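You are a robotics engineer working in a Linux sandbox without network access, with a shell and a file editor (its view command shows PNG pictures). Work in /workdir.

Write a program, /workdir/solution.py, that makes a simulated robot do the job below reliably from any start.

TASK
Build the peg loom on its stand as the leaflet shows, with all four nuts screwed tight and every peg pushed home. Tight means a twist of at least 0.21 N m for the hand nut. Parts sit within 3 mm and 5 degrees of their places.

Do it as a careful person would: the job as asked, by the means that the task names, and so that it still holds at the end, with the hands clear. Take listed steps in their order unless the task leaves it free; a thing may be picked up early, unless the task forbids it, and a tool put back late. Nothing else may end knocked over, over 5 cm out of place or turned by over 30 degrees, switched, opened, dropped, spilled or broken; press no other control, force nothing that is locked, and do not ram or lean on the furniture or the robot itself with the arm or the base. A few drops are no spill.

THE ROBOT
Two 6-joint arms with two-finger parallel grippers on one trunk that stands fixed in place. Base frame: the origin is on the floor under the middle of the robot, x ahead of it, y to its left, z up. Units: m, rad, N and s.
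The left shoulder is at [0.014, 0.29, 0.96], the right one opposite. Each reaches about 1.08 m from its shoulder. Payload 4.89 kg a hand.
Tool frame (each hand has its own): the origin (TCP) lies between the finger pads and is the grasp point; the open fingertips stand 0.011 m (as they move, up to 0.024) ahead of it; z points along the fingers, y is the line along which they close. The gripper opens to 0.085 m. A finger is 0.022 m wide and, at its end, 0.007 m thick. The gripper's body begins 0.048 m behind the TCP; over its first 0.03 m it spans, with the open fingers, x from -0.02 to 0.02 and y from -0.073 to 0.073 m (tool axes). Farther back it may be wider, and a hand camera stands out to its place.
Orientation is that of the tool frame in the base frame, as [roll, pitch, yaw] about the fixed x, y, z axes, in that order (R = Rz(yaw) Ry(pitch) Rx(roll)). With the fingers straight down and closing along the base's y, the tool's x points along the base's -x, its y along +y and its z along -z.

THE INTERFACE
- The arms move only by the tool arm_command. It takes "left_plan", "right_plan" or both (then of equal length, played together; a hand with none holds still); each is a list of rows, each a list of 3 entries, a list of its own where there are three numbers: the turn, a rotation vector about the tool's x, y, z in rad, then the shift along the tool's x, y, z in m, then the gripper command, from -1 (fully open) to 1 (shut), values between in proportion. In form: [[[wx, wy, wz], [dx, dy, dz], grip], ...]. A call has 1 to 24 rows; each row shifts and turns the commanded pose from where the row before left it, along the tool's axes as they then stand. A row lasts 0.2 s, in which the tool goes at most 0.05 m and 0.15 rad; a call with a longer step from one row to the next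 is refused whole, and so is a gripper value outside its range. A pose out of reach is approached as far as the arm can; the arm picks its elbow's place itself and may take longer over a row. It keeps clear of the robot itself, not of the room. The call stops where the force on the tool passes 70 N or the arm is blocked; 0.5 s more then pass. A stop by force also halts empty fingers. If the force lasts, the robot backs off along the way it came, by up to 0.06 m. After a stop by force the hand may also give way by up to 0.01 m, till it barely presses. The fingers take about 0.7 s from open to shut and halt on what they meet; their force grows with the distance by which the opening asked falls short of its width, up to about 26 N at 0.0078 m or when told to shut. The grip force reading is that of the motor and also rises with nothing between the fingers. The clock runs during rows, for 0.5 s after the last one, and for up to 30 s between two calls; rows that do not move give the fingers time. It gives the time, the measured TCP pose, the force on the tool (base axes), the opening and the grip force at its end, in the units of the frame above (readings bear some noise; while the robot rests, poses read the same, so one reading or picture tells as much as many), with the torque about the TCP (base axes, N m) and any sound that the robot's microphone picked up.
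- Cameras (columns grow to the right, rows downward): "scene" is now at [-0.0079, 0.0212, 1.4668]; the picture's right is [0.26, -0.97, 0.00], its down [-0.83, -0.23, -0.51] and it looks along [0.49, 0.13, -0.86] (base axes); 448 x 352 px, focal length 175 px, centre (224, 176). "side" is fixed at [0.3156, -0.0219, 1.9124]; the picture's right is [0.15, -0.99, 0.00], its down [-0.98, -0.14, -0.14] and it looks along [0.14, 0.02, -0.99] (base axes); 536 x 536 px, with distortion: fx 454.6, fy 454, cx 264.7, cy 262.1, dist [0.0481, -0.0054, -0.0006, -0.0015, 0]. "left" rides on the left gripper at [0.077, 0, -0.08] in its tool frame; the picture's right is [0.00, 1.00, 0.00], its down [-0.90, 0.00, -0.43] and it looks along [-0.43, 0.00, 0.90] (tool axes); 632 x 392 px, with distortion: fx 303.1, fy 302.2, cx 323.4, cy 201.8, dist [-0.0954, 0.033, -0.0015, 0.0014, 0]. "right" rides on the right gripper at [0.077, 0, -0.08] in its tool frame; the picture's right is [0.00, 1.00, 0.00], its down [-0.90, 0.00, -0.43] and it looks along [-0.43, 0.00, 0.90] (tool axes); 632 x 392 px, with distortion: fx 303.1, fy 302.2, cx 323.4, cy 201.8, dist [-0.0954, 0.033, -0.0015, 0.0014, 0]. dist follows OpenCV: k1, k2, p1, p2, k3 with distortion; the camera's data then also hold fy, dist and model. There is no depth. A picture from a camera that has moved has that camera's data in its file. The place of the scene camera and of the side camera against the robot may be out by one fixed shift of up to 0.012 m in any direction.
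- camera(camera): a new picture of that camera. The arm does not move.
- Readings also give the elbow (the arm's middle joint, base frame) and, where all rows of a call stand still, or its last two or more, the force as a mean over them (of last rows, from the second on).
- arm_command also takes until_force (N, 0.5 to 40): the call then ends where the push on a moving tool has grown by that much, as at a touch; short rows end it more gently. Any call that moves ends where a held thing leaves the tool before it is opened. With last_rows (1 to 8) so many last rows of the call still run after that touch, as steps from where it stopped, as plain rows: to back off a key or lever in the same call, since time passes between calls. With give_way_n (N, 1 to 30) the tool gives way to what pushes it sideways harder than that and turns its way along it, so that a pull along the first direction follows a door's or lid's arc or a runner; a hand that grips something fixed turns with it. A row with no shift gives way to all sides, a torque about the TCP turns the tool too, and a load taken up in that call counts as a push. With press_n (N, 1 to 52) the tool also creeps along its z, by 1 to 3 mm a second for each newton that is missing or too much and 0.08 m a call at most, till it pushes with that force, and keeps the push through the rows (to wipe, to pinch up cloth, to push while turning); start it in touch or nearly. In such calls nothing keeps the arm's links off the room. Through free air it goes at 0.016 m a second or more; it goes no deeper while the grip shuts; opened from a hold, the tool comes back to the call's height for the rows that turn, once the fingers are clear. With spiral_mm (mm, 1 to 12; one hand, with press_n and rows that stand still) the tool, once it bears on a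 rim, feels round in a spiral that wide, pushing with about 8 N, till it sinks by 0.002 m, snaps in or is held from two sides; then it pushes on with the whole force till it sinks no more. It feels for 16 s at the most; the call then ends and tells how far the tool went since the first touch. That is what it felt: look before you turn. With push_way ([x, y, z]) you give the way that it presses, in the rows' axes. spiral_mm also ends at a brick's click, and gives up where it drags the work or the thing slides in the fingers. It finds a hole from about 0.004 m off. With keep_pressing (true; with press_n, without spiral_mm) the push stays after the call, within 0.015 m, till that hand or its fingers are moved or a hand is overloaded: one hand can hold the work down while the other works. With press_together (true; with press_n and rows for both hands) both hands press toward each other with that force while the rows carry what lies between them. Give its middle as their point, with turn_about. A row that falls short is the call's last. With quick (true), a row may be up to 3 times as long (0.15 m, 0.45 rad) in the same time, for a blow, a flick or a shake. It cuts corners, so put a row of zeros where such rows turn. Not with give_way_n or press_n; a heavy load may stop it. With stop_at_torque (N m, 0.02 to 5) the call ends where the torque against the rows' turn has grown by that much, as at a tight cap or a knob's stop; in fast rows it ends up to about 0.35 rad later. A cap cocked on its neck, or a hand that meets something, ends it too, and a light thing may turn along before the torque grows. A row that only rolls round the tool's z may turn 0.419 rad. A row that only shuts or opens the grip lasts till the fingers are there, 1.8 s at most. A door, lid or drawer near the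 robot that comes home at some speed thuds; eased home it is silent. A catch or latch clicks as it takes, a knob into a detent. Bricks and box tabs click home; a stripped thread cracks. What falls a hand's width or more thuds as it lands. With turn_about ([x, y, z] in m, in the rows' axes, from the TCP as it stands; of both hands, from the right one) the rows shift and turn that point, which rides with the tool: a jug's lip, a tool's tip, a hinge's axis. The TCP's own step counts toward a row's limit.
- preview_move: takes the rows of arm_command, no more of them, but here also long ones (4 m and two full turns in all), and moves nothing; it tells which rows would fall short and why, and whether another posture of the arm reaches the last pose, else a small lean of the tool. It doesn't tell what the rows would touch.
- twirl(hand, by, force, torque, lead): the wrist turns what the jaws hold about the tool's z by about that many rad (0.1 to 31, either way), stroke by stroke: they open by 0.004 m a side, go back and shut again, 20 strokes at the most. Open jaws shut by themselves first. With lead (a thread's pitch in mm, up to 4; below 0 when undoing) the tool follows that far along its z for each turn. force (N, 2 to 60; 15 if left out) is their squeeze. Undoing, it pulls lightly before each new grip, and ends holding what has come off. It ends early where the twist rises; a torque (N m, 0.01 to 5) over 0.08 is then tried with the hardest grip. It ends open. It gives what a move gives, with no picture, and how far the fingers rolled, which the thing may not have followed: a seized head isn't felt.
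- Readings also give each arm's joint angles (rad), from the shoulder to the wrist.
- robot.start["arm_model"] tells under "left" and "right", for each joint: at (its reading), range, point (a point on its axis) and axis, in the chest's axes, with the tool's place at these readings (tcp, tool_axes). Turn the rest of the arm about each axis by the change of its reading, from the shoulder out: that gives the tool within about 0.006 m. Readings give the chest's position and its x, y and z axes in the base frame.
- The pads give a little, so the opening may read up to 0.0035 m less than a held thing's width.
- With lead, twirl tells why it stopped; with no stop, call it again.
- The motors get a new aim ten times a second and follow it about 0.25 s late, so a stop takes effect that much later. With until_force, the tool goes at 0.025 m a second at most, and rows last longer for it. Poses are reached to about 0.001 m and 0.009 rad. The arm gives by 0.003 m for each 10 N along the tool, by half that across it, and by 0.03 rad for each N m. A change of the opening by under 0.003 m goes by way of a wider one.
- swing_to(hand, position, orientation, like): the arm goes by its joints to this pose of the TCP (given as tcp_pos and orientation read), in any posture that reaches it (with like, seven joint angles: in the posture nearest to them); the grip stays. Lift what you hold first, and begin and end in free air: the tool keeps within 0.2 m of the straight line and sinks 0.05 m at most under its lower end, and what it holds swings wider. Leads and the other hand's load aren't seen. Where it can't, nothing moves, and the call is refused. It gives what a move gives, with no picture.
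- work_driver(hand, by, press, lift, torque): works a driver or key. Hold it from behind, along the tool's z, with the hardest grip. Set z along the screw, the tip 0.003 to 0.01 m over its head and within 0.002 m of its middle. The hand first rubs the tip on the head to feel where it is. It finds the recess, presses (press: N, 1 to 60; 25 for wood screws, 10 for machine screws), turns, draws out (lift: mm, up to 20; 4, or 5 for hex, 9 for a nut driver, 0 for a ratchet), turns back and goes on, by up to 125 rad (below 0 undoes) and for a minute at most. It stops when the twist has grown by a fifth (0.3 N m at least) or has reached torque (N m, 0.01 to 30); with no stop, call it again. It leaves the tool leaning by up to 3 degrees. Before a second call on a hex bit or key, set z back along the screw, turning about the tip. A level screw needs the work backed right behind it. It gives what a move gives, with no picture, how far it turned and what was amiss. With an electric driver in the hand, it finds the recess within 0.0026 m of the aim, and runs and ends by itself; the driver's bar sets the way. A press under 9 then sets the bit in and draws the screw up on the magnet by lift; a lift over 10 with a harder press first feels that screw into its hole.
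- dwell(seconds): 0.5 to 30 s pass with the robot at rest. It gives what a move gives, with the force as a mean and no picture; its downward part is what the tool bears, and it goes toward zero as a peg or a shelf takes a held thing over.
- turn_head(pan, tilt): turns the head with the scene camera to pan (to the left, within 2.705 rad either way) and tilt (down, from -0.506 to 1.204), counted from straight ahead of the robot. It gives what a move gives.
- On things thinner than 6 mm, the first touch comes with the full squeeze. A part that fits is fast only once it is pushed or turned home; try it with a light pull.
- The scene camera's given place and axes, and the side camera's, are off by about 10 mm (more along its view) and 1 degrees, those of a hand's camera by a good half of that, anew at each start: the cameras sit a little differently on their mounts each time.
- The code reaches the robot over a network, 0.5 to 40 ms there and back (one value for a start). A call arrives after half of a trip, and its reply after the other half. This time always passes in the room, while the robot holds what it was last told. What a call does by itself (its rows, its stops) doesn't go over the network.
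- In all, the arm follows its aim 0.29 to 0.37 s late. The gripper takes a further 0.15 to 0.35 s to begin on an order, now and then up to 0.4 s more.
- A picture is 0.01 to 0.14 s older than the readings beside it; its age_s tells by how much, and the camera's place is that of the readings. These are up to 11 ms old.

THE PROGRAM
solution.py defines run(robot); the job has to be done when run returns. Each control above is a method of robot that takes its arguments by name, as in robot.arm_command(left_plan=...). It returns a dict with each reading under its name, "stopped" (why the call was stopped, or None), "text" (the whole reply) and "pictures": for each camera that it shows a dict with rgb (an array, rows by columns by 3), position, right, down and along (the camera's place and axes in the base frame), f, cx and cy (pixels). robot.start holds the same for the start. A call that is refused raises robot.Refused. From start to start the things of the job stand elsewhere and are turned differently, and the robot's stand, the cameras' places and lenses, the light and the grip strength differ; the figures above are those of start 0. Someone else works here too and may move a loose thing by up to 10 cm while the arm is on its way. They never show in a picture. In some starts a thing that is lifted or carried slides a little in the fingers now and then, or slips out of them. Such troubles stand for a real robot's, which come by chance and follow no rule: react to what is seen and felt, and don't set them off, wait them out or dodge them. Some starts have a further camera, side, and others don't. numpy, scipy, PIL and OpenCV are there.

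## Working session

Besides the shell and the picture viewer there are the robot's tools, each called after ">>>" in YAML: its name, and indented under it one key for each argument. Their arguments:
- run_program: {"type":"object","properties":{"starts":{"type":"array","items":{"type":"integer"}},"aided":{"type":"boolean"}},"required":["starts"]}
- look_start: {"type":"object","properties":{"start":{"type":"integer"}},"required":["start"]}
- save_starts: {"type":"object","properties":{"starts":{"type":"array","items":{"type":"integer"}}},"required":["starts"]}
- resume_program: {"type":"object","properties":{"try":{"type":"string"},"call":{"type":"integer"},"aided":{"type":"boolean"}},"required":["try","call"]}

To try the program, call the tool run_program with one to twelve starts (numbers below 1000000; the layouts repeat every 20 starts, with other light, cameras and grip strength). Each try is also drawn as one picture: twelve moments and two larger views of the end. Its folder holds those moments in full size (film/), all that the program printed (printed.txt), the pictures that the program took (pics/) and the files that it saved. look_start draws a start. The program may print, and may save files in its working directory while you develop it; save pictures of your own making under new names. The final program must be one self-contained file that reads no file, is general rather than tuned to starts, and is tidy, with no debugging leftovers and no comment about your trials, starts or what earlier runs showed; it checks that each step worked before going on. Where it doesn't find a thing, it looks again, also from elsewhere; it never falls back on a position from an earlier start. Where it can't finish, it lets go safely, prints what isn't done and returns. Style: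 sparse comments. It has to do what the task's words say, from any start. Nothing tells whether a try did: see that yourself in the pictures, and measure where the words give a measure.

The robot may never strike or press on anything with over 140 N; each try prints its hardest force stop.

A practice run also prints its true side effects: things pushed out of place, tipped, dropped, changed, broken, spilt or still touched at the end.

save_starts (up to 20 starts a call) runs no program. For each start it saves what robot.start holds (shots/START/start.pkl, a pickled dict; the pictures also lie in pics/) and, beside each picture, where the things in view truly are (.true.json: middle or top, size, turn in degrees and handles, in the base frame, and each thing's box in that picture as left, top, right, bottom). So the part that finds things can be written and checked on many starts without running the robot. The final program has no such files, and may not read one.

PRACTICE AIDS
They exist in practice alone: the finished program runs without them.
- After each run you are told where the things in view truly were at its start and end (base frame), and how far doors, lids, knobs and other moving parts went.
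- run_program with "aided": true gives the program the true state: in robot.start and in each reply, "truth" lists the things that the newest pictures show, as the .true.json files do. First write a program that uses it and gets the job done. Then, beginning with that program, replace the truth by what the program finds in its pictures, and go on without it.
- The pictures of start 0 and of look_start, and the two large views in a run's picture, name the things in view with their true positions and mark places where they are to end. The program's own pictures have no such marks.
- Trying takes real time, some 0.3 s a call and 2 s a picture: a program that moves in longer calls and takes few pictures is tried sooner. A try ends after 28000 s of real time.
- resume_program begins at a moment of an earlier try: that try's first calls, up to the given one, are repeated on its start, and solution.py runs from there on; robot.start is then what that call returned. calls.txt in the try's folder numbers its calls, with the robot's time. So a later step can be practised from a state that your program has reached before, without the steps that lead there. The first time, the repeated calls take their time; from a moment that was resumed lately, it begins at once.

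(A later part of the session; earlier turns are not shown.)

```bash
cd /workdir && ls && wc -l src/*.py && cat src/a_geom.py src/aa_shapes.py src/b_view.py
```

```text
__pycache__
base.py
cal0.py
collect.py
dev.py
ed.py
full.py
kin.py
m0.pkl
meas.py
mont.py
pics
runs
shots
showdata.py
showlog.py
solution.py
src
start0
t1.py
t2.py
t3.py
t4.py
t5.py
v
   75 src/a_geom.py
  170 src/aa_shapes.py
   95 src/b_view.py
  215 src/bb_fit.py
  157 src/c_arm.py
  142 src/d_bench.py
  409 src/e_build.py
 1263 total
"""Builds the peg loom: rails, bars, nuts, lease rods, then the pegs of the far and of the near bar."""
import itertools
import re

import cv2
import numpy as np
from scipy import ndimage
from scipy.optimize import least_squares
from scipy.spatial import cKDTree
from scipy.spatial.transform import Rotation

X, Y, Z = np.eye(3)
norm = np.linalg.norm


class Trouble(Exception):
    """A step did not work and may be tried again."""


def turn(v):
    return cv2.Rodrigues(np.asarray(v, float))[0]


def rotvec(R):
    return Rotation.from_matrix(R).as_rotvec()


def wrap(a, period=2 * np.pi):
    return (a + period / 2) % period - period / 2


def heading(v):
    return np.arctan2(v[1], v[0])


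def swing(a, b):
    """The rotation vector of the least turn from direction a to b."""
    axis = np.cross(a, b)
    return axis / max(norm(axis), 1e-12) * np.arctan2(norm(axis), a @ b)


def pose(p, R=np.eye(3)):
    T = np.eye(4)
    T[:3, :3], T[:3, 3] = R, p
    return T


def inverse(T):
    return pose(-T[:3, :3].T @ T[:3, 3], T[:3, :3].T)


def apply(T, points):
    return np.asarray(points, float) @ T[:3, :3].T + T[:3, 3]


def shifted(T, d):
    return pose(T[:3, 3] + d, T[:3, :3])


def backed(T, distance):
    return shifted(T, -distance * T[:3, 2])


def spun(T, angle):
    return pose(T[:3, 3], turn(angle * Z) @ T[:3, :3])


def tool(yaw, pitch=0.0):
    """Fingers down, the camera behind the direction yaw; a positive pitch makes it look down more steeply."""
    return turn(yaw * Z) @ turn((np.pi + pitch) * Y)



def ramp(value, low, high):
    return np.clip((value - low) / (high - low), 0, 1)


class Solid:
    """A convex piece: its corners, points all over it, and the outlines that a camera sees on it."""

    def __init__(self, corners, cloud):
        self.corners, self.cloud, self.outlines = corners, cloud, []

    def show(self, points, contrast, facing=None, mark=False):
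        self.outlines.append((np.array(points, float), np.array(contrast, float), facing, mark))
        return self

    def moved(self, T):
        solid = Solid(apply(T, self.corners), apply(T, self.cloud))
        for points, contrast, facing, mark in self.outlines:
            solid.show(apply(T, points), contrast, None if facing is None else T[:3, :3] @ facing, mark)
        return solid


def grid(*axes):
    return np.array(list(itertools.product(*axes)), float)


def circle(r, z, x=0.0, y=0.0):
    a = np.linspace(0, 2 * np.pi, 48, endpoint=False)
    return np.c_[x + r * np.cos(a), y + r * np.sin(a), np.full(48, z)]


def box(x, y, z, spacing=0.008):
    cloud = grid(*(np.linspace(low, high, int(np.ceil((high - low) / spacing)) + 1) for low, high in (x, y, z)))
    return Solid(grid(x, y, z), cloud[((cloud == cloud.min(0)) | (cloud == cloud.max(0))).any(1)])


def lathe(*profile):
    corners = np.concatenate([circle(r, z) for z, r in profile])
    levels = np.linspace(profile[0][0], profile[-1][0], int((profile[-1][0] - profile[0][0]) / 0.007) + 2)
    return Solid(corners, np.concatenate([circle(np.interp(z, *zip(*profile)), z)[::4] for z in levels]))


def span(half, middle=0.0):
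    return middle - half, middle + half


class Shape:
    """rests lists the ways in which it can lie, as a turn and the height of its origin; the first is upright."""

    def __init__(self, name, colour, solids, rests=((0 * X, 0.0),)):
        self.name, self.colour, self.solids = name, colour, solids
        self.rests = [pose(z * Z, turn(v)) for v, z in rests]
        self.cloud = np.concatenate([solid.cloud for solid in solids])
        self.half = np.abs(self.cloud).max(0)


DARK, TAN = (0, -1, 0), (1, -0.5, -0.5)
STUDS = grid((0.082, -0.082), (0.1, -0.1))
PEG_HOLES = 0.031 * np.arange(-2, 3)


def make_stand():
    solids = [box(span(0.025), span(0.085), (0, 0.0165)).show(grid(span(0.025), span(0.085), [0.0165]), (1, -0.7, 0), Z)]
    for y in (0.1, -0.1):
        solids.append(box(span(0.105), span(0.0175, y), (0, 0.02)).show(grid(span(0.105), span(0.0175, y), [0.02]), (1, -0.7, 0), Z))
    solids += [lathe((0.02, 0.004), (0.065, 0.004)).moved(pose([x, y, 0])) for x, y in STUDS]
    return Shape('stand', 'warm', solids)


def make_beam(name, colour, contrast, length, width, stud, notches=(), blind=()):
    x, y, z = span(length / 2), span(width / 2), span(0.009)
    solid = box(x, y, z)
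    for side in (1, -1):
        solid.show(grid(x, [side * y[1]], z), contrast, side * Y).show(grid(x, y, [side * z[1]]), contrast, side * Z)
        for at in (stud, -stud):
            solid.show(circle(0.0044, side * z[1], at), DARK, side * Z, True)
        for at in notches:
            solid.show(grid(span(0.0063, at), [side * y[1]], (0.001, 0.009)), DARK, side * Y, True)
    for at in notches:
        solid.show(grid(span(0.0063, at), y, [z[1]]), (0, 0, -1), Z, True)
    for at in blind:
        solid.show(circle(0.004, z[1], at), DARK, Z, True)
    rests = [(0 * X, 0.009), (np.pi / 2 * X, y[1]), (-np.pi / 2 * X, y[1]), (np.pi * X, 0.009)]
    return Shape(name, colour, [solid], rests)


def make_nut():
    solid = lathe((-0.009, 0.016), (0.009, 0.016))
    solid.show(grid(span(0.0142), [0], span(0.009)), (0, 0, 1), Y)
    lobes = 0.0143 + 0.0016 * np.cos(np.arange(48) * np.pi / 4)
    for side in (1, -1):
        solid.show(circle(lobes, side * 0.009), (0, 0, 1), side * Z).show(circle(0.005, side * 0.009), (0, -0.5, -0.5), side * Z, True)
    return Shape('nut', 'pale', [solid], [(0 * X, 0.009), (np.pi / 2 * X, 0.0135)])


def make_peg():
    profiles = (((-0.0195, 0.003), (-0.0185, 0.0039), (-0.0065, 0.0039)), ((-0.0065, 0.0065), (-0.0035, 0.0065), (0.0005, 0.005)),
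                ((0.0005, 0.005), (0.0065, 0.0065), (0.0165, 0.0065), (0.0195, 0.0047)))
    solids = [solid.show(solid.corners, TAN) for solid in (lathe(*profile) for profile in profiles)]
    return Shape('peg', 'warm', solids, [(0 * X, 0.0195), (np.pi / 2 * Y, 0.0065), (np.pi * Y, 0.0195)])


def make_rod():
    solid = lathe((-0.12, 0.006), (0.12, 0.006))
    return Shape('rod', 'warm', [solid.show(solid.corners, TAN).moved(pose(0 * X, turn(np.pi / 2 * Y)))], [(0 * X, 0.014)])


def make_stud():
    solid = lathe((0.056, 0.004), (0.064, 0.004), (0.065, 0.0032))
    return Shape('stud', 'pale', [solid.show(solid.corners, (0, -0.8, 1))])


def make_block():
    solid = box(span(0.105), span(0.04), (0, 0.018)).show(grid(span(0.105), span(0.04), [0.018]), (-0.5, 0, 1), Z)
    for x, y in grid(0.044 * np.arange(-2, 3), span(0.023)):
        solid.show(circle(0.0043, 0.018, x, y), DARK, Z, True)
    return Shape('block', 'teal', [solid])


def make_leaflet():
    """Its origin is the middle of the lower edge; x points to the back."""
    strips = [box((0, 0), span(0.213), (z, z + 0.052), 0.011).moved(pose(0 * X, turn(0.45 * Y))) for z in np.arange(6) * 0.052]
    return Shape('leaflet', 'pale', strips)


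STAND, STUD, BLOCK, LEAFLET = make_stand(), make_stud(), make_block(), make_leaflet()
NUT, PEG, ROD = make_nut(), make_peg(), make_rod()
RAIL = make_beam('rail', 'pale', (1, 0, 0), 0.21, 0.026, 0.082, notches=(0.026, -0.026))
BAR = make_beam('bar', 'green', (0, 1, -0.6), 0.236, 0.028, 0.1, blind=PEG_HOLES)
RACK = Shape('rack', 'warm', [box(span(0.07), span(0.009), (0, 0.006))] + [box(span(0.007, x), span(0.035), (0, 0.02)) for x in (0.072, -0.072)])


def hand_boxes(opening):
    """The gripper with its camera and wrist, as lower and upper corners in the tool frame."""
    y = opening / 2
    tip = np.sqrt(0.0575 ** 2 - (y - 0.0057) ** 2) - 0.033
    finger = [(0.011, y, y + 0.0105, tip - 0.015, tip), (0.011, y, y + 0.0145, tip - 0.0375, tip - 0.015),
              (0.015, y, y + 0.031, tip - 0.052, tip - 0.0375), (0.02, y, min(y + 0.043, 0.073), tip - 0.075, tip - 0.052)]
    boxes = [((-x, side * y0, z0), (x, side * y1, z1)) for x, y0, y1, z0, z1 in finger for side in (1, -1)]
    boxes += [((-0.02, -0.07, -0.095), (0.02, 0.07, -0.048)), ((-0.04, -0.04, -0.14), (0.04, 0.04, -0.068)),
              ((0.03, -0.028, -0.125), (0.102, 0.028, -0.064)), ((-0.06, -0.06, -0.36), (0.06, 0.06, -0.14))]
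    return np.sort(boxes, axis=1)


class Thing:
    def __init__(self, shape, T):
        self.shape, self.T, self.seat = shape, T, None

    @property
    def upright(self):
        return self.shape is ROD or (abs(self.T[2, 2]) if self.shape is NUT else self.T[2, 2]) > 0.9

    @property
    def p(self):
        return self.T[:3, 3]

    @property
    def cloud(self):
        return apply(self.T, self.shape.cloud)


KIT = {RAIL: 2, BAR: 2, ROD: 2, NUT: 4, PEG: 10}
ENTRY = {RAIL: 0.045, BAR: 0.027, NUT: 0.009, ROD: 0.009, PEG: 0.013}
PITCH, TORQUE = 0.00125, 0.33
ACROSS = turn(np.pi / 2 * Z)
STEPS = ([(RAIL, pose([0, y, 0.029])) for y in (0.1, -0.1)] + [(BAR, pose([x, 0, 0.047], ACROSS)) for x in (0.082, -0.082)]
         + [(NUT, pose([x, y, 0.065])) for x, y in STUDS] + [(ROD, pose([x, 0, 0.035], ACROSS)) for x in (0.026, -0.026)]
         + [(PEG, pose([x, y, 0.0625])) for x in (0.082, -0.082) for y in PEG_HOLES])

HIGH = 1.15
CAMERA, GAZE = np.array([0.077, 0, -0.08]), np.array([-0.43, 0, 0.903])
VANTAGES = ((0, 0.3, 0, 1.1), (1.3, 0.1, 0.05, 1), (-1.3, 0.1, -0.05, 1), (-1.3, 0.35, 0.08, 0.9), (0, -0.2, -0.08, 0.9), (0, 0.1, 0.07, 0.7),
            (1.3, 0.35, -0.08, 0.9), (0.6, 0, 0, 1.2), (-0.6, 0, 0, 1.2), (0, -0.3, 0.08, 1.1), (2.4, 0.5, 0, 1), (-2.4, 0.5, 0, 1))


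COLOURS = {
    'table': lambda red, blue, light: ramp(np.hypot(red, blue), 0.09, 0.05),
    'warm': lambda red, blue, light: ramp(red, 0.05, 0.11) * ramp(red - blue, -0.08, -0.02),
    'pale': lambda red, blue, light: ramp(red, 0.04, 0.09) * ramp(light * np.exp(-red), 0.65, 0.95),
    'green': lambda red, blue, light: ramp(blue, -0.05, -0.11) * ramp(red, 0.08, 0.02),
    'teal': lambda red, blue, light: ramp(red - blue, -0.15, -0.3),
}

class View:
    """One picture of a hand camera, freed of distortion, with the hand's pose when it was taken."""

    def __init__(self, picture, arm):
        self.arm, self.hand, self.width = arm, arm.T, arm.width
        u, _, vt = np.linalg.svd(np.array([picture[k] for k in ('right', 'down', 'along')]).T)
        self.given = pose(picture['position'], u @ vt)
        self.K = np.array([[picture['f'], 0, picture['cx']], [0, picture.get('fy', picture['f']), picture['cy']], [0, 0, 1]])
        rgb = np.ascontiguousarray(picture['rgb'])
        self.size = rgb.shape[1::-1]
        maps = cv2.initUndistortRectifyMap(self.K, np.array(picture.get('dist', np.zeros(5)), float), None, self.K, self.size, cv2.CV_32FC1)
        self.rgb = cv2.remap(rgb.astype(np.float32), *maps, cv2.INTER_CUBIC, borderMode=cv2.BORDER_REPLICATE).clip(0, 255)
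        self.remount(arm.mount)
        self.blank_fingers()
        self.balance()

    def blank_fingers(self):
        self.blind = np.full(self.size[::-1], 9, np.float32)
        self.blind[3:-3, 3:-3] = 0
        for low, high in hand_boxes(self.width)[:8]:
            self.paint(self.blind, apply(self.hand, grid(*zip(low, high))), 9, 5 if self.arm.mount.any() else 25)

    def balance(self):
        """Refers the colours to that of the table close by."""
        soft = cv2.GaussianBlur(self.rgb, (0, 0), 0.8) + 6
        hue = np.log(soft[..., ::2] / soft[..., 1:2])
        usable = (self.blind == 0) & (soft[..., 1] > 40)
        for width in (0.06, 0.04, 0.025):
            weight = np.exp(-0.5 * ((hue[::4, ::4] - self.arm.tone) ** 2).sum(2) / width ** 2) * usable[::4, ::4]
            if weight.mean() > 0.05:
                self.arm.tone = (hue[::4, ::4] * weight[..., None]).sum((0, 1)) / weight.sum()
        table = np.float32(usable & (norm(hue - self.arm.tone, axis=2) < 0.05))[::4, ::4]
        level = np.median(soft[::4, ::4, 1][table > 0]) if table.any() else 128
        mean = np.float32(level * np.exp([self.arm.tone[0], 0, self.arm.tone[1]]))
        blur = lambda image: cv2.GaussianBlur(image, (0, 0), 7)
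        local = (blur(soft[::4, ::4] * table[..., None]) + 0.02 * mean) / (blur(table)[..., None] + 0.02)
        self.plain = soft / mean
        self.relative = soft / cv2.resize(local, self.size)
        self.masks = {}

    def mask(self, colour):
        """How much each pixel looks like a colour, from 0 to 1."""
        if colour not in self.masks:
            light = self.relative[..., 1]
            red, blue = np.log(self.relative[..., 0] / light), np.log(self.relative[..., 2] / light)
            self.masks[colour] = np.float32(COLOURS[colour](red, blue, light))
        return self.masks[colour]

    def paint(self, image, corners, value, rim):
        corners = corners[(corners - self.p) @ self.T[:3, 2] > 0.004]
        if len(corners):
            hull = cv2.convexHull(self.project(corners).round().clip(-20000, 20000).astype(np.int32))
            cv2.fillConvexPoly(image, hull, value)
            cv2.polylines(image, [hull], True, value, rim)

    def cover(self, things, image=None):
        """For each pixel, the top of the highest known solid on or next to it."""
        layer = np.zeros_like(self.blind)
        for corners in sorted((apply(t.T, s.corners) for t in things for s in t.shape.solids), key=lambda c: c[:, 2].max()):
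            self.paint(layer, corners, corners[:, 2].max(), 4)
        return np.maximum(layer, self.blind if image is None else image)

    def remount(self, mount):
        self.T = self.given @ pose(mount[:3], turn(mount[3:]))
        self.p = self.T[:3, 3]
        self.P = self.K @ inverse(self.T)[:3]

    def project(self, points):
        h = (np.reshape(points, (-1, 3)) @ self.P[:, :3].T + self.P[:, 3]).reshape(np.shape(points))
        return h[..., :2] / np.maximum(h[..., 2:], 1e-3)

    def shows(self, thing):
        return np.mean(self.sample(self.blind, self.project(thing.cloud[::7]), 9) == 0)

    def onto(self, uv, z):
        """Where the rays of these pixels meet the height z."""
        uv = np.asarray(uv, float)
        rays = np.concatenate([uv, np.ones(uv.shape[:-1] + (1,))], -1) @ np.linalg.inv(self.P[:, :3]).T
        return self.p + rays * (z - self.p[2]) / np.minimum(rays[..., 2:], -1e-3)

    @staticmethod
    def sample(image, uv, outside=0):
        flat = uv.reshape(-1, uv.shape[-2], 2).astype(np.float32)
        return cv2.remap(image, flat, None, cv2.INTER_LINEAR, borderValue=outside).reshape(uv.shape[:-1] + image.shape[2:])
```

```bash
cd /workdir && cat src/bb_fit.py src/c_arm.py
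```

```text
FLAT, UPRIGHT, FREE = np.eye(6)[[0, 1, 5]], np.eye(6)[[0, 1, 2, 5]], np.eye(6)


def nudged(T, twist):
    return pose(T[:3, 3] + twist[:3], turn(twist[3:]) @ T[:3, :3])


def outline(view, points, flat):
    """Evenly spaced points on the picture outline of a face or a convex solid, with the outward normals."""
    uv = view.project(points)
    ring = np.argsort(heading((uv - uv.mean(0)).T)) if flat else cv2.convexHull(uv.astype(np.float32), returnPoints=False)[:, 0]
    ring = np.r_[ring, ring[0]]
    sides = np.diff(uv[ring], axis=0)
    lengths = norm(sides, axis=1) + 1e-9
    ends = np.cumsum(lengths)
    count = int(np.clip(ends[-1] / 3, 14, 200))
    at = (np.arange(count) + 0.5) / count * ends[-1]
    i = np.searchsorted(ends, at)
    share = ((ends[i] - at) / lengths[i])[:, None]
    return points[ring[i]] * share + points[ring[i + 1]] * (1 - share), (sides[i] / lengths[i, None])[:, ::-1] * (1, -1)


class Edges:
    """The visible outlines of a thing in one view, matched to the edges of the picture within reach (m)."""

    def __init__(self, view, thing, cover, reach):
        self.view, self.bore = view, thing.shape is NUT
        pieces = [(np.zeros((0, 3)), np.zeros((0, 2)), np.zeros((0, 5)))]
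        for solid in thing.shape.solids:
            top = apply(thing.T, solid.corners)[:, 2].max()
            for points, contrast, facing, mark in solid.outlines:
                points = apply(thing.T, points)
                if facing is not None:
                    facing, sight = thing.T[:3, :3] @ facing, view.p - points.mean(0)
                    if facing @ sight < 0.25 * norm(sight) or not (facing[2] > 0.6 or mark and len(points) > 4):
                        continue
                if ((points - view.p) @ view.T[:3, 2]).min() > 0.02:
                    points, normals = outline(view, points, facing is not None)
                    pieces.append((points, normals, np.tile([*contrast, top, mark], (len(points), 1))))
        points, normals, extra = map(np.concatenate, zip(*pieces))
        uv = view.project(points)
        if len(points):
            seen = view.sample(view.cover([thing], cover), uv, 9) < extra[:, 3] + 0.002
            on_edge = (np.abs(apply(inverse(thing.T), points)) > thing.shape.half - 1e-5).sum(1) > 1
            seen &= ~(on_edge & (extra[:, 4] > 0))
            points, normals, extra, uv = points[seen], normals[seen], extra[seen], uv[seen]
        self.points, self.normals, self.mark = apply(inverse(thing.T), points), normals, extra[:, 4] > 0
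        self.found, self.weight, self.hit = uv, np.zeros(len(uv)), np.zeros(len(uv), bool)
        if len(points):
            self.match(uv, extra[:, :3], view.K[0, 0] / norm(points - view.p, axis=1).mean(), reach)

    def match(self, uv, contrast, scale, reach):
        reach = int(np.clip(reach * scale, 2, 24) + 0.5)
        along = np.arange(-reach - 1, reach + 1.1, 0.5)
        line = uv[:, None] + self.normals[:, None] * along[:, None]
        rgb = self.view.sample(self.view.plain, line)
        signal = np.einsum('ntc,nc->nt', rgb, contrast)
        fall = (signal[:, :-4] - signal[:, 4:]) / (rgb[:, 2:-2].mean(2) + 0.5)
        inside = np.where(self.mark[:, None], 1, 1 - self.view.sample(self.view.mask('table'), line[:, 2:-2] - 2 * self.normals[:, None]))
        rows, offsets = np.arange(len(uv)), along[2:-2]
        best = np.argmax(fall * inside * np.exp(-0.5 * (offsets / reach) ** 2), axis=1)
        for _ in range(2):
            best = best.clip(1, len(offsets) - 2)
            slope = signal[:, :-4] - signal[:, 4:]
            before, peak, after = (slope[rows, best + k] for k in (-1, 0, 1))
            offset = offsets[best] + np.clip(0.25 * (after - before) / np.maximum(2 * peak - before - after, 1e-6), -0.5, 0.5)
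            best = best + (after > peak) - (before > peak)
        best = best.clip(0, len(offsets) - 1)
        self.weight = ramp(fall[rows, best], 0.025, 0.07) * inside[rows, best]
        if self.bore and self.mark.any():
            # The brass ring may look light or dark, so only the bore's middle counts, not its size.
            circle = np.c_[self.normals, np.ones(len(uv))][self.mark]
            offset[self.mark] -= np.clip(np.linalg.lstsq(circle, offset[self.mark], rcond=None)[0][2], -0.0012 * scale, 0.0012 * scale)
        self.found = uv + self.normals * offset[:, None]
        self.hit = (self.weight > 0.3) & (np.abs(offset) < 0.7 + 0.0004 * scale)

    def misfit(self, T):
        return ((self.view.project(apply(T, self.points)) - self.found) * self.normals).sum(1) * self.weight * (1 + self.mark)


class Fit:
    """Moves a thing along the given freedoms until its outlines lie on the edges of the views."""

    def __init__(self, thing, views, others, freedoms=FLAT, reach=0.005):
        self.shape, self.T = thing.shape, thing.T
        covers = [view.cover(others) for view in views]
        for width in [w for w in (0.012, 0.008, 0.005, 0.003, 0.002, 0.0015) if w <= reach] if len(freedoms) else []:
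            edges, start = [Edges(view, self, cover, width) for view, cover in zip(views, covers)], self.T
            scale = freedoms / np.repeat([1000, 1000 * norm(self.shape.half)], 3)
            misfit = lambda x: np.concatenate([e.misfit(nudged(start, x @ scale)) for e in edges] + [0.1 * x])
            step = least_squares(misfit, np.zeros(len(scale)), loss='soft_l1' if width > 0.003 else 'cauchy', f_scale=0.6, xtol=1e-3, ftol=1e-4).x
            self.T = nudged(start, step @ scale)
        self.edges = [Edges(view, self, cover, 0.002) for view, cover in zip(views, covers)]
        hit, mark = (np.concatenate([getattr(e, name) for e in self.edges]) for name in ('hit', 'mark'))
        self.count = len(hit)
        self.quality = hit[~mark].sum() / ((~mark).sum() + 5)
        self.marks = (hit[mark].sum() + 2) / (mark.sum() + 4)
        self.score = (hit - 0.5) @ (1 + 2 * mark) / (len(hit) + 20)
        self.p = self.T[:3, 3]
        self.good = self.quality > (0.55 if self.shape.half[0] > 0.1 else 0.4) and self.marks > 0.35


def best_fit(thing, views, others, freedoms=FLAT, reach=0.005):
    """As Fit, but also tries a nut's other lobes and a lying peg's other end."""
    upright = abs(thing.T[2, 2]) > 0.5
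    freedoms = UPRIGHT if thing.shape is ROD and freedoms is FLAT else freedoms
    angles = (0, np.pi / 6) if thing.shape is NUT and upright else (0, np.pi) if thing.shape is PEG and not upright else (0,)
    return max((Fit(Thing(thing.shape, spun(thing.T, a)), views, others, freedoms, reach) for a in angles), key=lambda fit: fit.score)


class Map:
    """What the views show at one height, on a square grid around a centre."""

    def __init__(self, views, centre, half, pitch, z, others=(), floor=0.0):
        steps = np.arange(-int(half / pitch), int(half / pitch) + 1) * pitch
        self.points = np.stack([*np.meshgrid(centre[0] + steps, centre[1] + steps), np.full((len(steps),) * 2, z)], -1).astype(np.float32)
        self.views, self.uv = views, [view.project(self.points).astype(np.float32) for view in views]
        self.valid = np.array([view.sample(view.cover(others), uv, 9) < floor + 0.003 for view, uv in zip(views, self.uv)])
        self.seen = self.valid.any(0)

    def layers(self, colour):
        return np.array([view.sample(view.mask(colour), uv) for view, uv in zip(self.views, self.uv)]) * self.valid

    def mean(self, colour):
        return (self.layers(colour).sum(0) / np.maximum(self.valid.sum(0), 1)).astype(np.float32)


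def template(shape, T, pitch):
    """The shape's foot and a ring around it, as two kernels."""
    n = int((norm(shape.half[:2] if T[2, 2] > 0.9 else shape.half) + 0.014) / pitch) + 1
    foot, whole = np.zeros((2, 2 * n + 1, 2 * n + 1), np.uint8)
    for solid in shape.solids:
        cloud = apply(T, solid.cloud)
        for image, points in ((foot, cloud[cloud[:, 2] < 0.05]), (whole, cloud)):
            if len(points):
                cv2.fillConvexPoly(image, cv2.convexHull(((points[:, :2] / pitch + n) * 16).astype(np.int32)), 1, shift=4)
    away = lambda image: cv2.distanceTransform(1 - image, cv2.DIST_L2, 3) * pitch
    foot = cv2.erode(foot, np.ones((3, 3))) if min(shape.half[:2]) > 3 * pitch else foot
    ring = (away(foot) < 0.008 + 2 * pitch) & (away(whole) > 0.002)
    return np.float32(foot / foot.sum()), np.float32(ring / ring.sum())


def candidates(shape, rest, views, others, table, centre, radius, least=0.35, most=16):
    """Poses on the table at which the shape, in one way of resting, matches the colours."""
    extent = np.abs(apply(rest, shape.cloud)).max(0)
    pitch = 0.004 if min(shape.half[:2]) > 0.01 and shape is not NUT else 0.002 if shape is PEG else 0.003
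    level = 0 if shape is LEAFLET else max(rest[2, 3], 0.006 if rest[2, 3] else 0.01)
    area = Map(views, centre, radius + max(extent[:2]), pitch, table + level, others, table)
    bare = np.maximum(area.layers('table'), area.layers('teal') * (shape is not BLOCK)).max(0)
    inside, outside = (area.mean(shape.colour) * (1 - bare) - 0.5) * area.seen, (bare - 0.5) * area.seen
    period = 2 * np.pi if shape is LEAFLET else np.pi
    yaws = [0.0] if shape in (NUT, PEG) and abs(rest[2, 2]) > 0.9 else np.arange(0, period, min(2 * pitch / max(extent[:2]), 0.26))
    best, angle = np.full(bare.shape, -1.0), np.zeros(bare.shape)
    for yaw in yaws:
        foot, ring = template(shape, pose(0 * X, turn(yaw * Z)) @ rest, pitch)
        score = sum(cv2.filter2D(np.float32(image), -1, kernel, borderType=cv2.BORDER_CONSTANT) for image, kernel in ((inside, foot), (outside, ring)))
        angle[score > best] = yaw
        best = np.maximum(best, score)
    peaks = np.argwhere((best > least) & (best == ndimage.maximum_filter(best, 2 * int(0.012 / pitch) + 1)))
    peaks = sorted(map(tuple, peaks), key=lambda i: -best[i])[:most]
    return [(best[i], pose([*area.points[i][:2], table], turn(angle[i] * Z)) @ rest) for i in peaks]


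def calibrate(arm, views, things, landmarks, table):
    """Finds how the camera sits on the hand, with the landmarks' poses; gives the table's height and the misfit."""
    for reach in (0.012, 0.005, 0.002):
        matches = []
        for view, (i, thing) in itertools.product(views, enumerate(landmarks)):
            if view.shows(thing) > 0.4:
                fit = Fit(thing, [view], [t for t in things if t is not thing], UPRIGHT if reach > 0.005 else FLAT, reach)
                if fit.quality > 0.55 and fit.count > 60:
                    matches.append((i, fit.edges[0]))
        if len({id(edges.view) for _, edges in matches}) < 4:
            raise Trouble(f'the {arm.side} camera saw too little to be calibrated')

        def unpack(x):
            for view in views:
                view.remount(x[:6])
            return [nudged(thing.T, twist @ FLAT + x[6] * np.eye(6)[2]) for thing, twist in zip(landmarks, x[7:].reshape(-1, 3))]

        def misfit(x):
            poses = unpack(x)
            return np.concatenate([edges.misfit(poses[i]) for i, edges in matches] + [30 * x])

        start = np.r_[arm.mount, np.zeros(1 + 3 * len(landmarks))]
        result = least_squares(misfit, start, loss='soft_l1' if reach > 0.005 else 'cauchy', f_scale=0.6, x_scale='jac', ftol=1e-4)
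        for thing, T in zip(landmarks, unpack(result.x)):
            thing.T = T
        arm.mount, table = result.x[:6], table + result.x[6]
        for view in views:
            view.blank_fingers()
    return table, np.median(np.abs(result.fun))


def find(shape, views, others, table, centre, radius, most):
    """Verified poses of a shape on the table, the best first."""
    fits = []
    for rest in shape.rests:
        for _, T in candidates(shape, rest, views, others, table, centre, radius, most=most):
            thing = Thing(shape, T)
            near = sorted((v for v in views if v.shows(thing) > 0.5), key=lambda v: norm(v.p - thing.p))[:5]
            if near:
                fits.append(best_fit(thing, near, others))
    kept = []
    for fit in sorted(fits, key=lambda f: -f.score):
        if fit.good and all(not overlap(fit, other) for other in kept):
            kept.append(fit)
    return kept


def overlap(a, b):
    inside = np.abs(apply(inverse(a.T) @ b.T, b.shape.cloud)) < a.shape.half + 0.001
    return inside.all(1).mean() > 0.1


class Arm:
    def __init__(self, robot, side):
        self.robot, self.side = robot, side
        model = robot.start['arm_model'][side]
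        self.joints = [i for i, axis in enumerate(model['axis']) if any(axis)]
        self.home, self.limits, points, axes = (np.array(model[k])[self.joints] for k in ('at', 'range', 'point', 'axis'))
        chest = pose(robot.start['chest position'], np.array(robot.start['chest axes']).T)
        self.points = apply(chest, points)
        self.axes = axes / norm(axes, axis=1)[:, None] @ chest[:3, :3].T
        self.tip = chest @ pose(model['tcp'], np.array(model['tool_axes']).T)
        self.park = pose(self.points[0] * (1, 1, 0) + (0.3, np.sign(self.points[0, 1]) * 0.18, HIGH), tool(0))
        self.mount, self.tone = np.zeros(6), np.array([-0.12, -0.13])
        self.order = -1.0
        self.load, self.hold = None, np.eye(4)
        self.read(robot.start)

    def read(self, reply):
        get = lambda key: np.array(reply[f'{self.side}_{key}'], float)
        self.T = pose(get('tcp_pos'), Rotation.from_euler('xyz', get('orientation')).as_matrix())
        self.p, self.R = self.T[:3, 3], self.T[:3, :3]
        self.q = get('joint angles')[self.joints]
        self.width, self.force, self.torque = float(get('width')), get('contact_force'), get('ft_torque')
        self.stopped = reply['stopped']
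        if self.load:
            self.load.T = self.T @ self.hold

    def look(self):
        reply = self.robot.camera(camera=self.side)
        self.read(reply)
        return View(reply['pictures'][self.side], self)

    def distance(self, p):
        return norm((p - self.points[0])[:2])

    def chain(self, q):
        """The tool's pose and each joint's point and axis."""
        R, t, points, axes = np.eye(3), np.zeros(3), [], []
        for point, axis, angle in zip(self.points, self.axes, q - self.home):
            points.append(R @ point + t)
            axes.append(R @ axis)
            R = R @ turn(axis * angle)
            t = points[-1] - R @ point
        return pose(t, R) @ self.tip, np.array(points), np.array(axes)

    def guess(self, T):
        q = self.home.copy()
        pan = wrap(heading(T[:3, 3] - self.points[0]) - heading(self.tip[:3, 3] - self.points[0]))
        level = turn(swing(T[:3, 2], -Z)) @ T[:3, 1]
        q[0] += pan * self.axes[0, 2]
        q[5] = wrap(q[5] + (heading(level) - heading(self.tip[:3, 1]) - pan) * self.axes[5, 2])
        return q

    def solve(self, T):
        """Joint angles for a pose with the elbow up and some margin to every limit, or None."""
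        q = self.guess(T)
        for _ in range(25):
            now, points, axes = self.chain(q)
            error = np.r_[T[:3, 3] - now[:3, 3], rotvec(T[:3, :3] @ now[:3, :3].T)]
            if norm(error) < 5e-4:
                q[5] = wrap(q[5])
                inside = np.all(q > self.limits[:, 0] + 0.05) and np.all(q < self.limits[:, 1] - 0.05)
                return q if inside and 0.4 < q[4] < np.pi - 0.4 else None
            J = np.c_[np.cross(axes, now[:3, 3] - points), axes].T
            step = np.linalg.solve(J.T @ J + 1e-5 * np.eye(6), J.T @ error)
            q += step * min(1, 0.5 / np.abs(step).max())
            q[2] = np.clip(q[2], 0.22, self.limits[2, 1] - 0.06)
        return None

    def reaches(self, *poses):
        """Whether the arm can go through these poses; near its body the robot itself is asked."""
        angles = [self.solve(T) for T in poses]
        if any(q is None for q in angles) or np.ptp([q[5] for q in angles]) > 2:
            return False
        if all(T[0, 3] > 0.4 and T[2, 2] < -0.9 for T in poses):
            return True
        high = [shifted(T, max(1.05 - T[2, 3], 0) * Z) for T in (self.T, poses[0])]
        way = self.line(*high, self.twist_to(angles[0]))
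        way = high[:1] + way[::-len(way) // 6][::-1] + list(poses)
        short = self.robot.preview_move(**{self.side + '_plan': self.rows(way)}).get(self.side + ' hand would fall short')
        return all(int(row) <= len(way) - len(poses) for row in re.findall(r'\d+', (short or '').split('(')[0]))

    def line(self, A, B, twist=None, step=0.04):
        """Poses from A to B; twist picks the way round about the tool's axis."""
        lean = swing(A[:3, 2], B[:3, 2])
        roll = heading((turn(lean) @ A[:3, :3]).T @ B[:3, 0])
        if twist is not None:
            roll = twist + wrap(roll - twist)
        way = B[:3, 3] - A[:3, 3]
        n = int(max(norm(way) / step, np.hypot(norm(lean), roll) / 0.14)) + 1
        return [pose(A[:3, 3] + way * t, turn(lean * t) @ A[:3, :3] @ turn(roll * t * Z)) for t in np.arange(1, n + 1) / n]

    def twist_to(self, q):
        """The roll about the tool's axis that keeps the wrist within its range on the way to q."""
        return -(q - self.q)[[0, 5]] @ np.sign(self.axes[[0, 5], 2])

    def rows(self, poses):
        steps = [inverse(A) @ B for A, B in zip([self.T] + poses, poses)]
        return [[rotvec(S[:3, :3]).tolist(), S[:3, 3].tolist(), self.order] for S in steps]

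    def still(self, count):
        return [[[0, 0, 0], [0, 0, 0], self.order]] * count

    def play(self, rows, **options):
        """Plays rows; False if they ended at the touch or twist asked for."""
        for i in range(0, len(rows), 24):
            self.read(self.robot.arm_command(**{self.side + '_plan': rows[i:i + 24]}, **options))
            if self.stopped and not (options and re.search('grew|grown|touch', self.stopped)):
                raise Trouble(self.stopped)
            if self.stopped:
                return False
        return True

    def steady(self, T):
        """Keeps the present angles where they differ from those of T by the wrist's play alone."""
        error = rotvec(T[:3, :3] @ self.R.T)
        gain = 0 if norm(error) < 0.004 else 0.5 if norm(error) < 0.012 else 1
        return pose(T[:3, 3], turn(gain * error) @ self.R)

    def step(self, T, step=0.02, **options):
        return self.play(self.rows(self.line(self.T, self.steady(T), step=step)) + self.still(3), **options)

    def settle(self, T, tolerance, tries=5):
        """Corrects the pose in free air until it is within tolerance."""
        for _ in range(tries):
            if norm(T[:3, 3] - self.p) < tolerance and norm(rotvec(T[:3, :3] @ self.R.T)) < 0.005 + 2 * tolerance:
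                return
            self.step(T)
        if norm(T[:3, 3] - self.p) > tolerance + 0.003:
            raise Trouble(f'the {self.side} hand does not get there')

    def advance(self, T, way, force, fine=(0, 0)):
        """Goes to T along way until it bears with that force, in short steps within fine; gives the distance left."""
        free = self.force
        for _ in range(30):
            left, push = (T[:3, 3] - self.p) @ way, (free - self.force) @ way
            if left < 0.0006 or push > 0.7 * force:
                break
            ahead = 0.002 if fine[0] < left <= fine[1] else min(0.015, left - fine[1] + 0.001) if left > fine[1] > 0 else 0.015
            self.step(shifted(T, -max(left - ahead, 0) * way), 0.002 if push > 1.5 or left < 0.02 else 0.004, until_force=max(force - max(push, 0), 2))
        return (T[:3, 3] - self.p) @ way

    def relax(self, free):
        """Gives way until the hand bears no more than it did in free air."""
        for _ in range(3):
            push = self.R.T @ (self.force - free)
            if norm(push) < 2.5:
                return
            self.play([[[0, 0, 0], (push * (0.00012, 0.00012, 0.00027)).clip(-0.008, 0.008).tolist(), self.order]] + self.still(3))

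    def set_opening(self, width):
        self.order = float(np.clip(1 - 2 * width / 0.085, -1, 1))

    def grip(self, width):
        self.set_opening(width)
        self.play(self.still(3))
```

```bash
cd /workdir && cat src/d_bench.py
```

```text
def gaps(T, boxes, cloud):
    """How far each point of the cloud is from the nearest of the boxes at pose T."""
    points = apply(inverse(T), cloud).astype(np.float32)
    middle, half = np.float32(boxes.mean(1)), np.float32(np.diff(boxes, axis=1)[:, 0] / 2)
    each = [np.abs(points[None, :, k] - middle[:, k, None]) - half[:, k, None] for k in range(3)]
    return np.maximum(np.maximum(each[0], each[1]), each[2]).min(0)


def lowest(T, boxes):
    return T[2, 3] + (boxes * T[2, :3]).min(1).sum(1).min()


class Bench:
    """What is known of the table and the things on it."""

    def __init__(self, views):
        centre = np.mean([view.onto(view.K[:2, 2], HIGH - 0.4) for view in views], axis=0)
        self.table = min(np.arange(HIGH - 0.6, HIGH - 0.25, 0.01), key=lambda z: self.discord(views, centre, z))
        self.stand, self.fixtures, self.loose, self.built = None, [], [], []
        self.clutter, self.border = np.zeros((0, 3)), None
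        for shape, count, least in ((STAND, 1, 0.55), (BLOCK, 1, 0.55), (BAR, 2, 0.5), (RAIL, 2, 0.55)):
            for _, T in candidates(shape, shape.rests[0], views, self.things, self.table, centre, 0.58, least):
                thing = Thing(shape, T)
                same = [other for other in self.things if other.shape is shape]
                if len(same) == count or any(norm(other.p - thing.p) < 0.025 for other in same):
                    continue
                if shape is STAND:
                    self.stand = thing
                else:
                    (self.loose if shape in KIT else self.fixtures).append(thing)
            if self.stand is None:
                raise Trouble('the stand is not in sight')
        self.find_leaflets(views)

    def find_leaflets(self, views):
        """Takes every pale upright sheet that faces the stand for a leaflet; the foot of a wall may count too."""
        self.fixtures, sheets = [thing for thing in self.fixtures if thing.shape is not LEAFLET], []
        for _, T in candidates(LEAFLET, np.eye(4), views, self.things, self.table, self.stand.p, 0.4, 0.5, 40):
            if apply(inverse(T), self.stand.p)[0] < -0.1 and all(norm(sheet.p - T[:3, 3]) > 0.15 for sheet in sheets):
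                sheets.append(Thing(LEAFLET, T))
        self.fixtures += sheets[:4]

    @staticmethod
    def discord(views, centre, z):
        area = Map(views, centre, 0.45, 0.008, z)
        mean, several = area.mean('table'), area.valid.sum(0) > 1
        return ((area.layers('table') - mean) ** 2 * area.valid).sum(0)[several].sum() / (mean * area.valid.sum(0))[several].sum()

    @property
    def things(self):
        return [self.stand] * (self.stand is not None) + self.fixtures + self.built + self.loose

    def others(self, *things):
        return [thing for thing in self.things if thing not in things]

    def cloud(self, *without):
        return np.concatenate([thing.cloud for thing in self.others(*without)])

    def missing(self, shape):
        return KIT[shape] - sum(thing.shape is shape for thing in self.built + self.loose)

    def calibrate(self, arm, views):
        landmarks = [thing for thing in self.things if thing.shape in (STAND, BLOCK, BAR, RAIL)]
        table, misfit = calibrate(arm, views, self.things, landmarks, self.table)
        for thing in self.others(*landmarks):
            thing.T = shifted(thing.T, (table - self.table) * Z)
        self.table = table
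        return misfit

    def chart(self, views):
        """Notes the table's border and where things of no known shape stand on it."""
        area = Map(views, self.stand.p, 0.7, 0.006, self.table + 0.005, self.things, self.table)
        bare = area.layers('table').max(0) > 0.5
        labels = ndimage.label(ndimage.binary_opening(bare, iterations=2) | ~area.seen & (ndimage.distance_transform_edt(~bare) < 6))[0]
        top = bare & (labels == np.bincount(labels[bare & (labels > 0)]).argmax())
        self.border = cv2.convexHull(area.points[top][:, :2].copy())
        inside = cv2.fillConvexPoly(np.zeros(bare.shape, np.uint8), cv2.convexHull(np.argwhere(top)[:, ::-1].astype(np.int32)), 1)
        strange = ndimage.binary_opening(ndimage.binary_erosion(inside, iterations=3) & area.seen & ~bare, np.ones((6, 6)))
        self.clutter = np.concatenate([area.points[::2, ::2][strange[::2, ::2]] + z * Z for z in (0.04, 0.11)])

    def measure_loom(self, views, load=None, reach=0.005):
        """Fits the stand with all that is built on it as one body."""
        solids = STAND.solids + [s.moved(t.seat) for t in self.built for s in t.shape.solids if t.shape is not NUT]
        others = self.others(self.stand, *(t for t in self.built if t.shape is not NUT))
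        fit = Fit(Thing(Shape('loom', 'warm', solids), self.stand.T), views, others, FLAT, reach)
        if fit.quality < 0.55 or fit.count < 80:
            return False
        self.place_stand(fit.T)
        return True

    def place_stand(self, T):
        self.stand.T = T
        for thing in self.built:
            thing.T = T @ thing.seat

    def update(self, views, centre, radius):
        """Checks the things in view and searches for the parts that are not accounted for."""
        sight = lambda thing: sorted((v for v in views if v.shows(thing) > 0.6), key=lambda v: norm(v.p - thing.p))[:4]
        if sight(self.stand) and not self.measure_loom(sight(self.stand), reach=0.008):
            old, others = self.stand.T, self.others(self.stand, *self.built)
            for _, T in candidates(STAND, STAND.rests[0], views, others, self.table, self.stand.p, 0.15, 0.1, 4):
                self.place_stand(T if T[:3, 0] @ old[:3, 0] > 0 else spun(T, np.pi))
                if self.measure_loom(sight(self.stand) or views, reach=0.012):
                    break
                self.place_stand(old)
        for thing in self.loose[:]:
            if sight(thing):
                fit = best_fit(thing, sight(thing), self.others(thing))
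                if fit.good:
                    thing.T = fit.T
                elif fit.count > 20:
                    self.loose.remove(thing)
        for shape in KIT:
            if self.missing(shape) > 0:
                others = [thing for thing in self.things if thing.shape is not RACK or shape is not ROD]
                fits = find(shape, views, others, self.table, centre, radius, 2 * self.missing(shape) + 4)
                fits = [fit for fit in fits if not any(overlap(thing, fit) for thing in self.loose + self.built)]
                for fit in fits[:self.missing(shape)]:
                    self.loose.append(Thing(shape, fit.T))
                    self.clutter = self.clutter[cKDTree(self.loose[-1].cloud[:, :2]).query(self.clutter[:, :2])[0] > 0.02]
            rods = [thing for thing in self.loose if thing.shape is ROD and thing.p[2] > self.table + 0.012]
            if len(rods) == 2:
                rack = Thing(RACK, pose([*(rods[0].p + rods[1].p)[:2] / 2, self.table], rods[0].T[:3, :3]))
                self.fixtures = [thing for thing in self.fixtures if thing.shape is not RACK] + [rack]

    def spots(self, part, turns):
        """Free places on the table for a part in one of these orientations, each with a penalty."""
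        taken = cKDTree(np.r_[self.cloud(part), self.clutter][:, :2])
        cells = grid(*[np.arange(-0.4, 0.41, 0.025)] * 2) + self.stand.p[:2]
        options = []
        for R in turns:
            body = part.shape.cloud @ R.T
            probes = body[::len(body) // 12, :2]
            room = taken.query(cells[:, None] + probes)[0].min(1)
            for cell, gap in zip(cells[room > 0.025], room[room > 0.025]):
                inside = min(cv2.pointPolygonTest(self.border, tuple(cell + end), True) for end in probes[[0, -1]])
                penalty = 100 * max(0.07 - min(gap, inside), 0) + 8 * norm(cell - part.p[:2])
                if inside > 0.035:
                    options.append((penalty, pose([*cell, self.table - body[:, 2].min()], R)))
        return sorted(options, key=lambda option: option[0])
```

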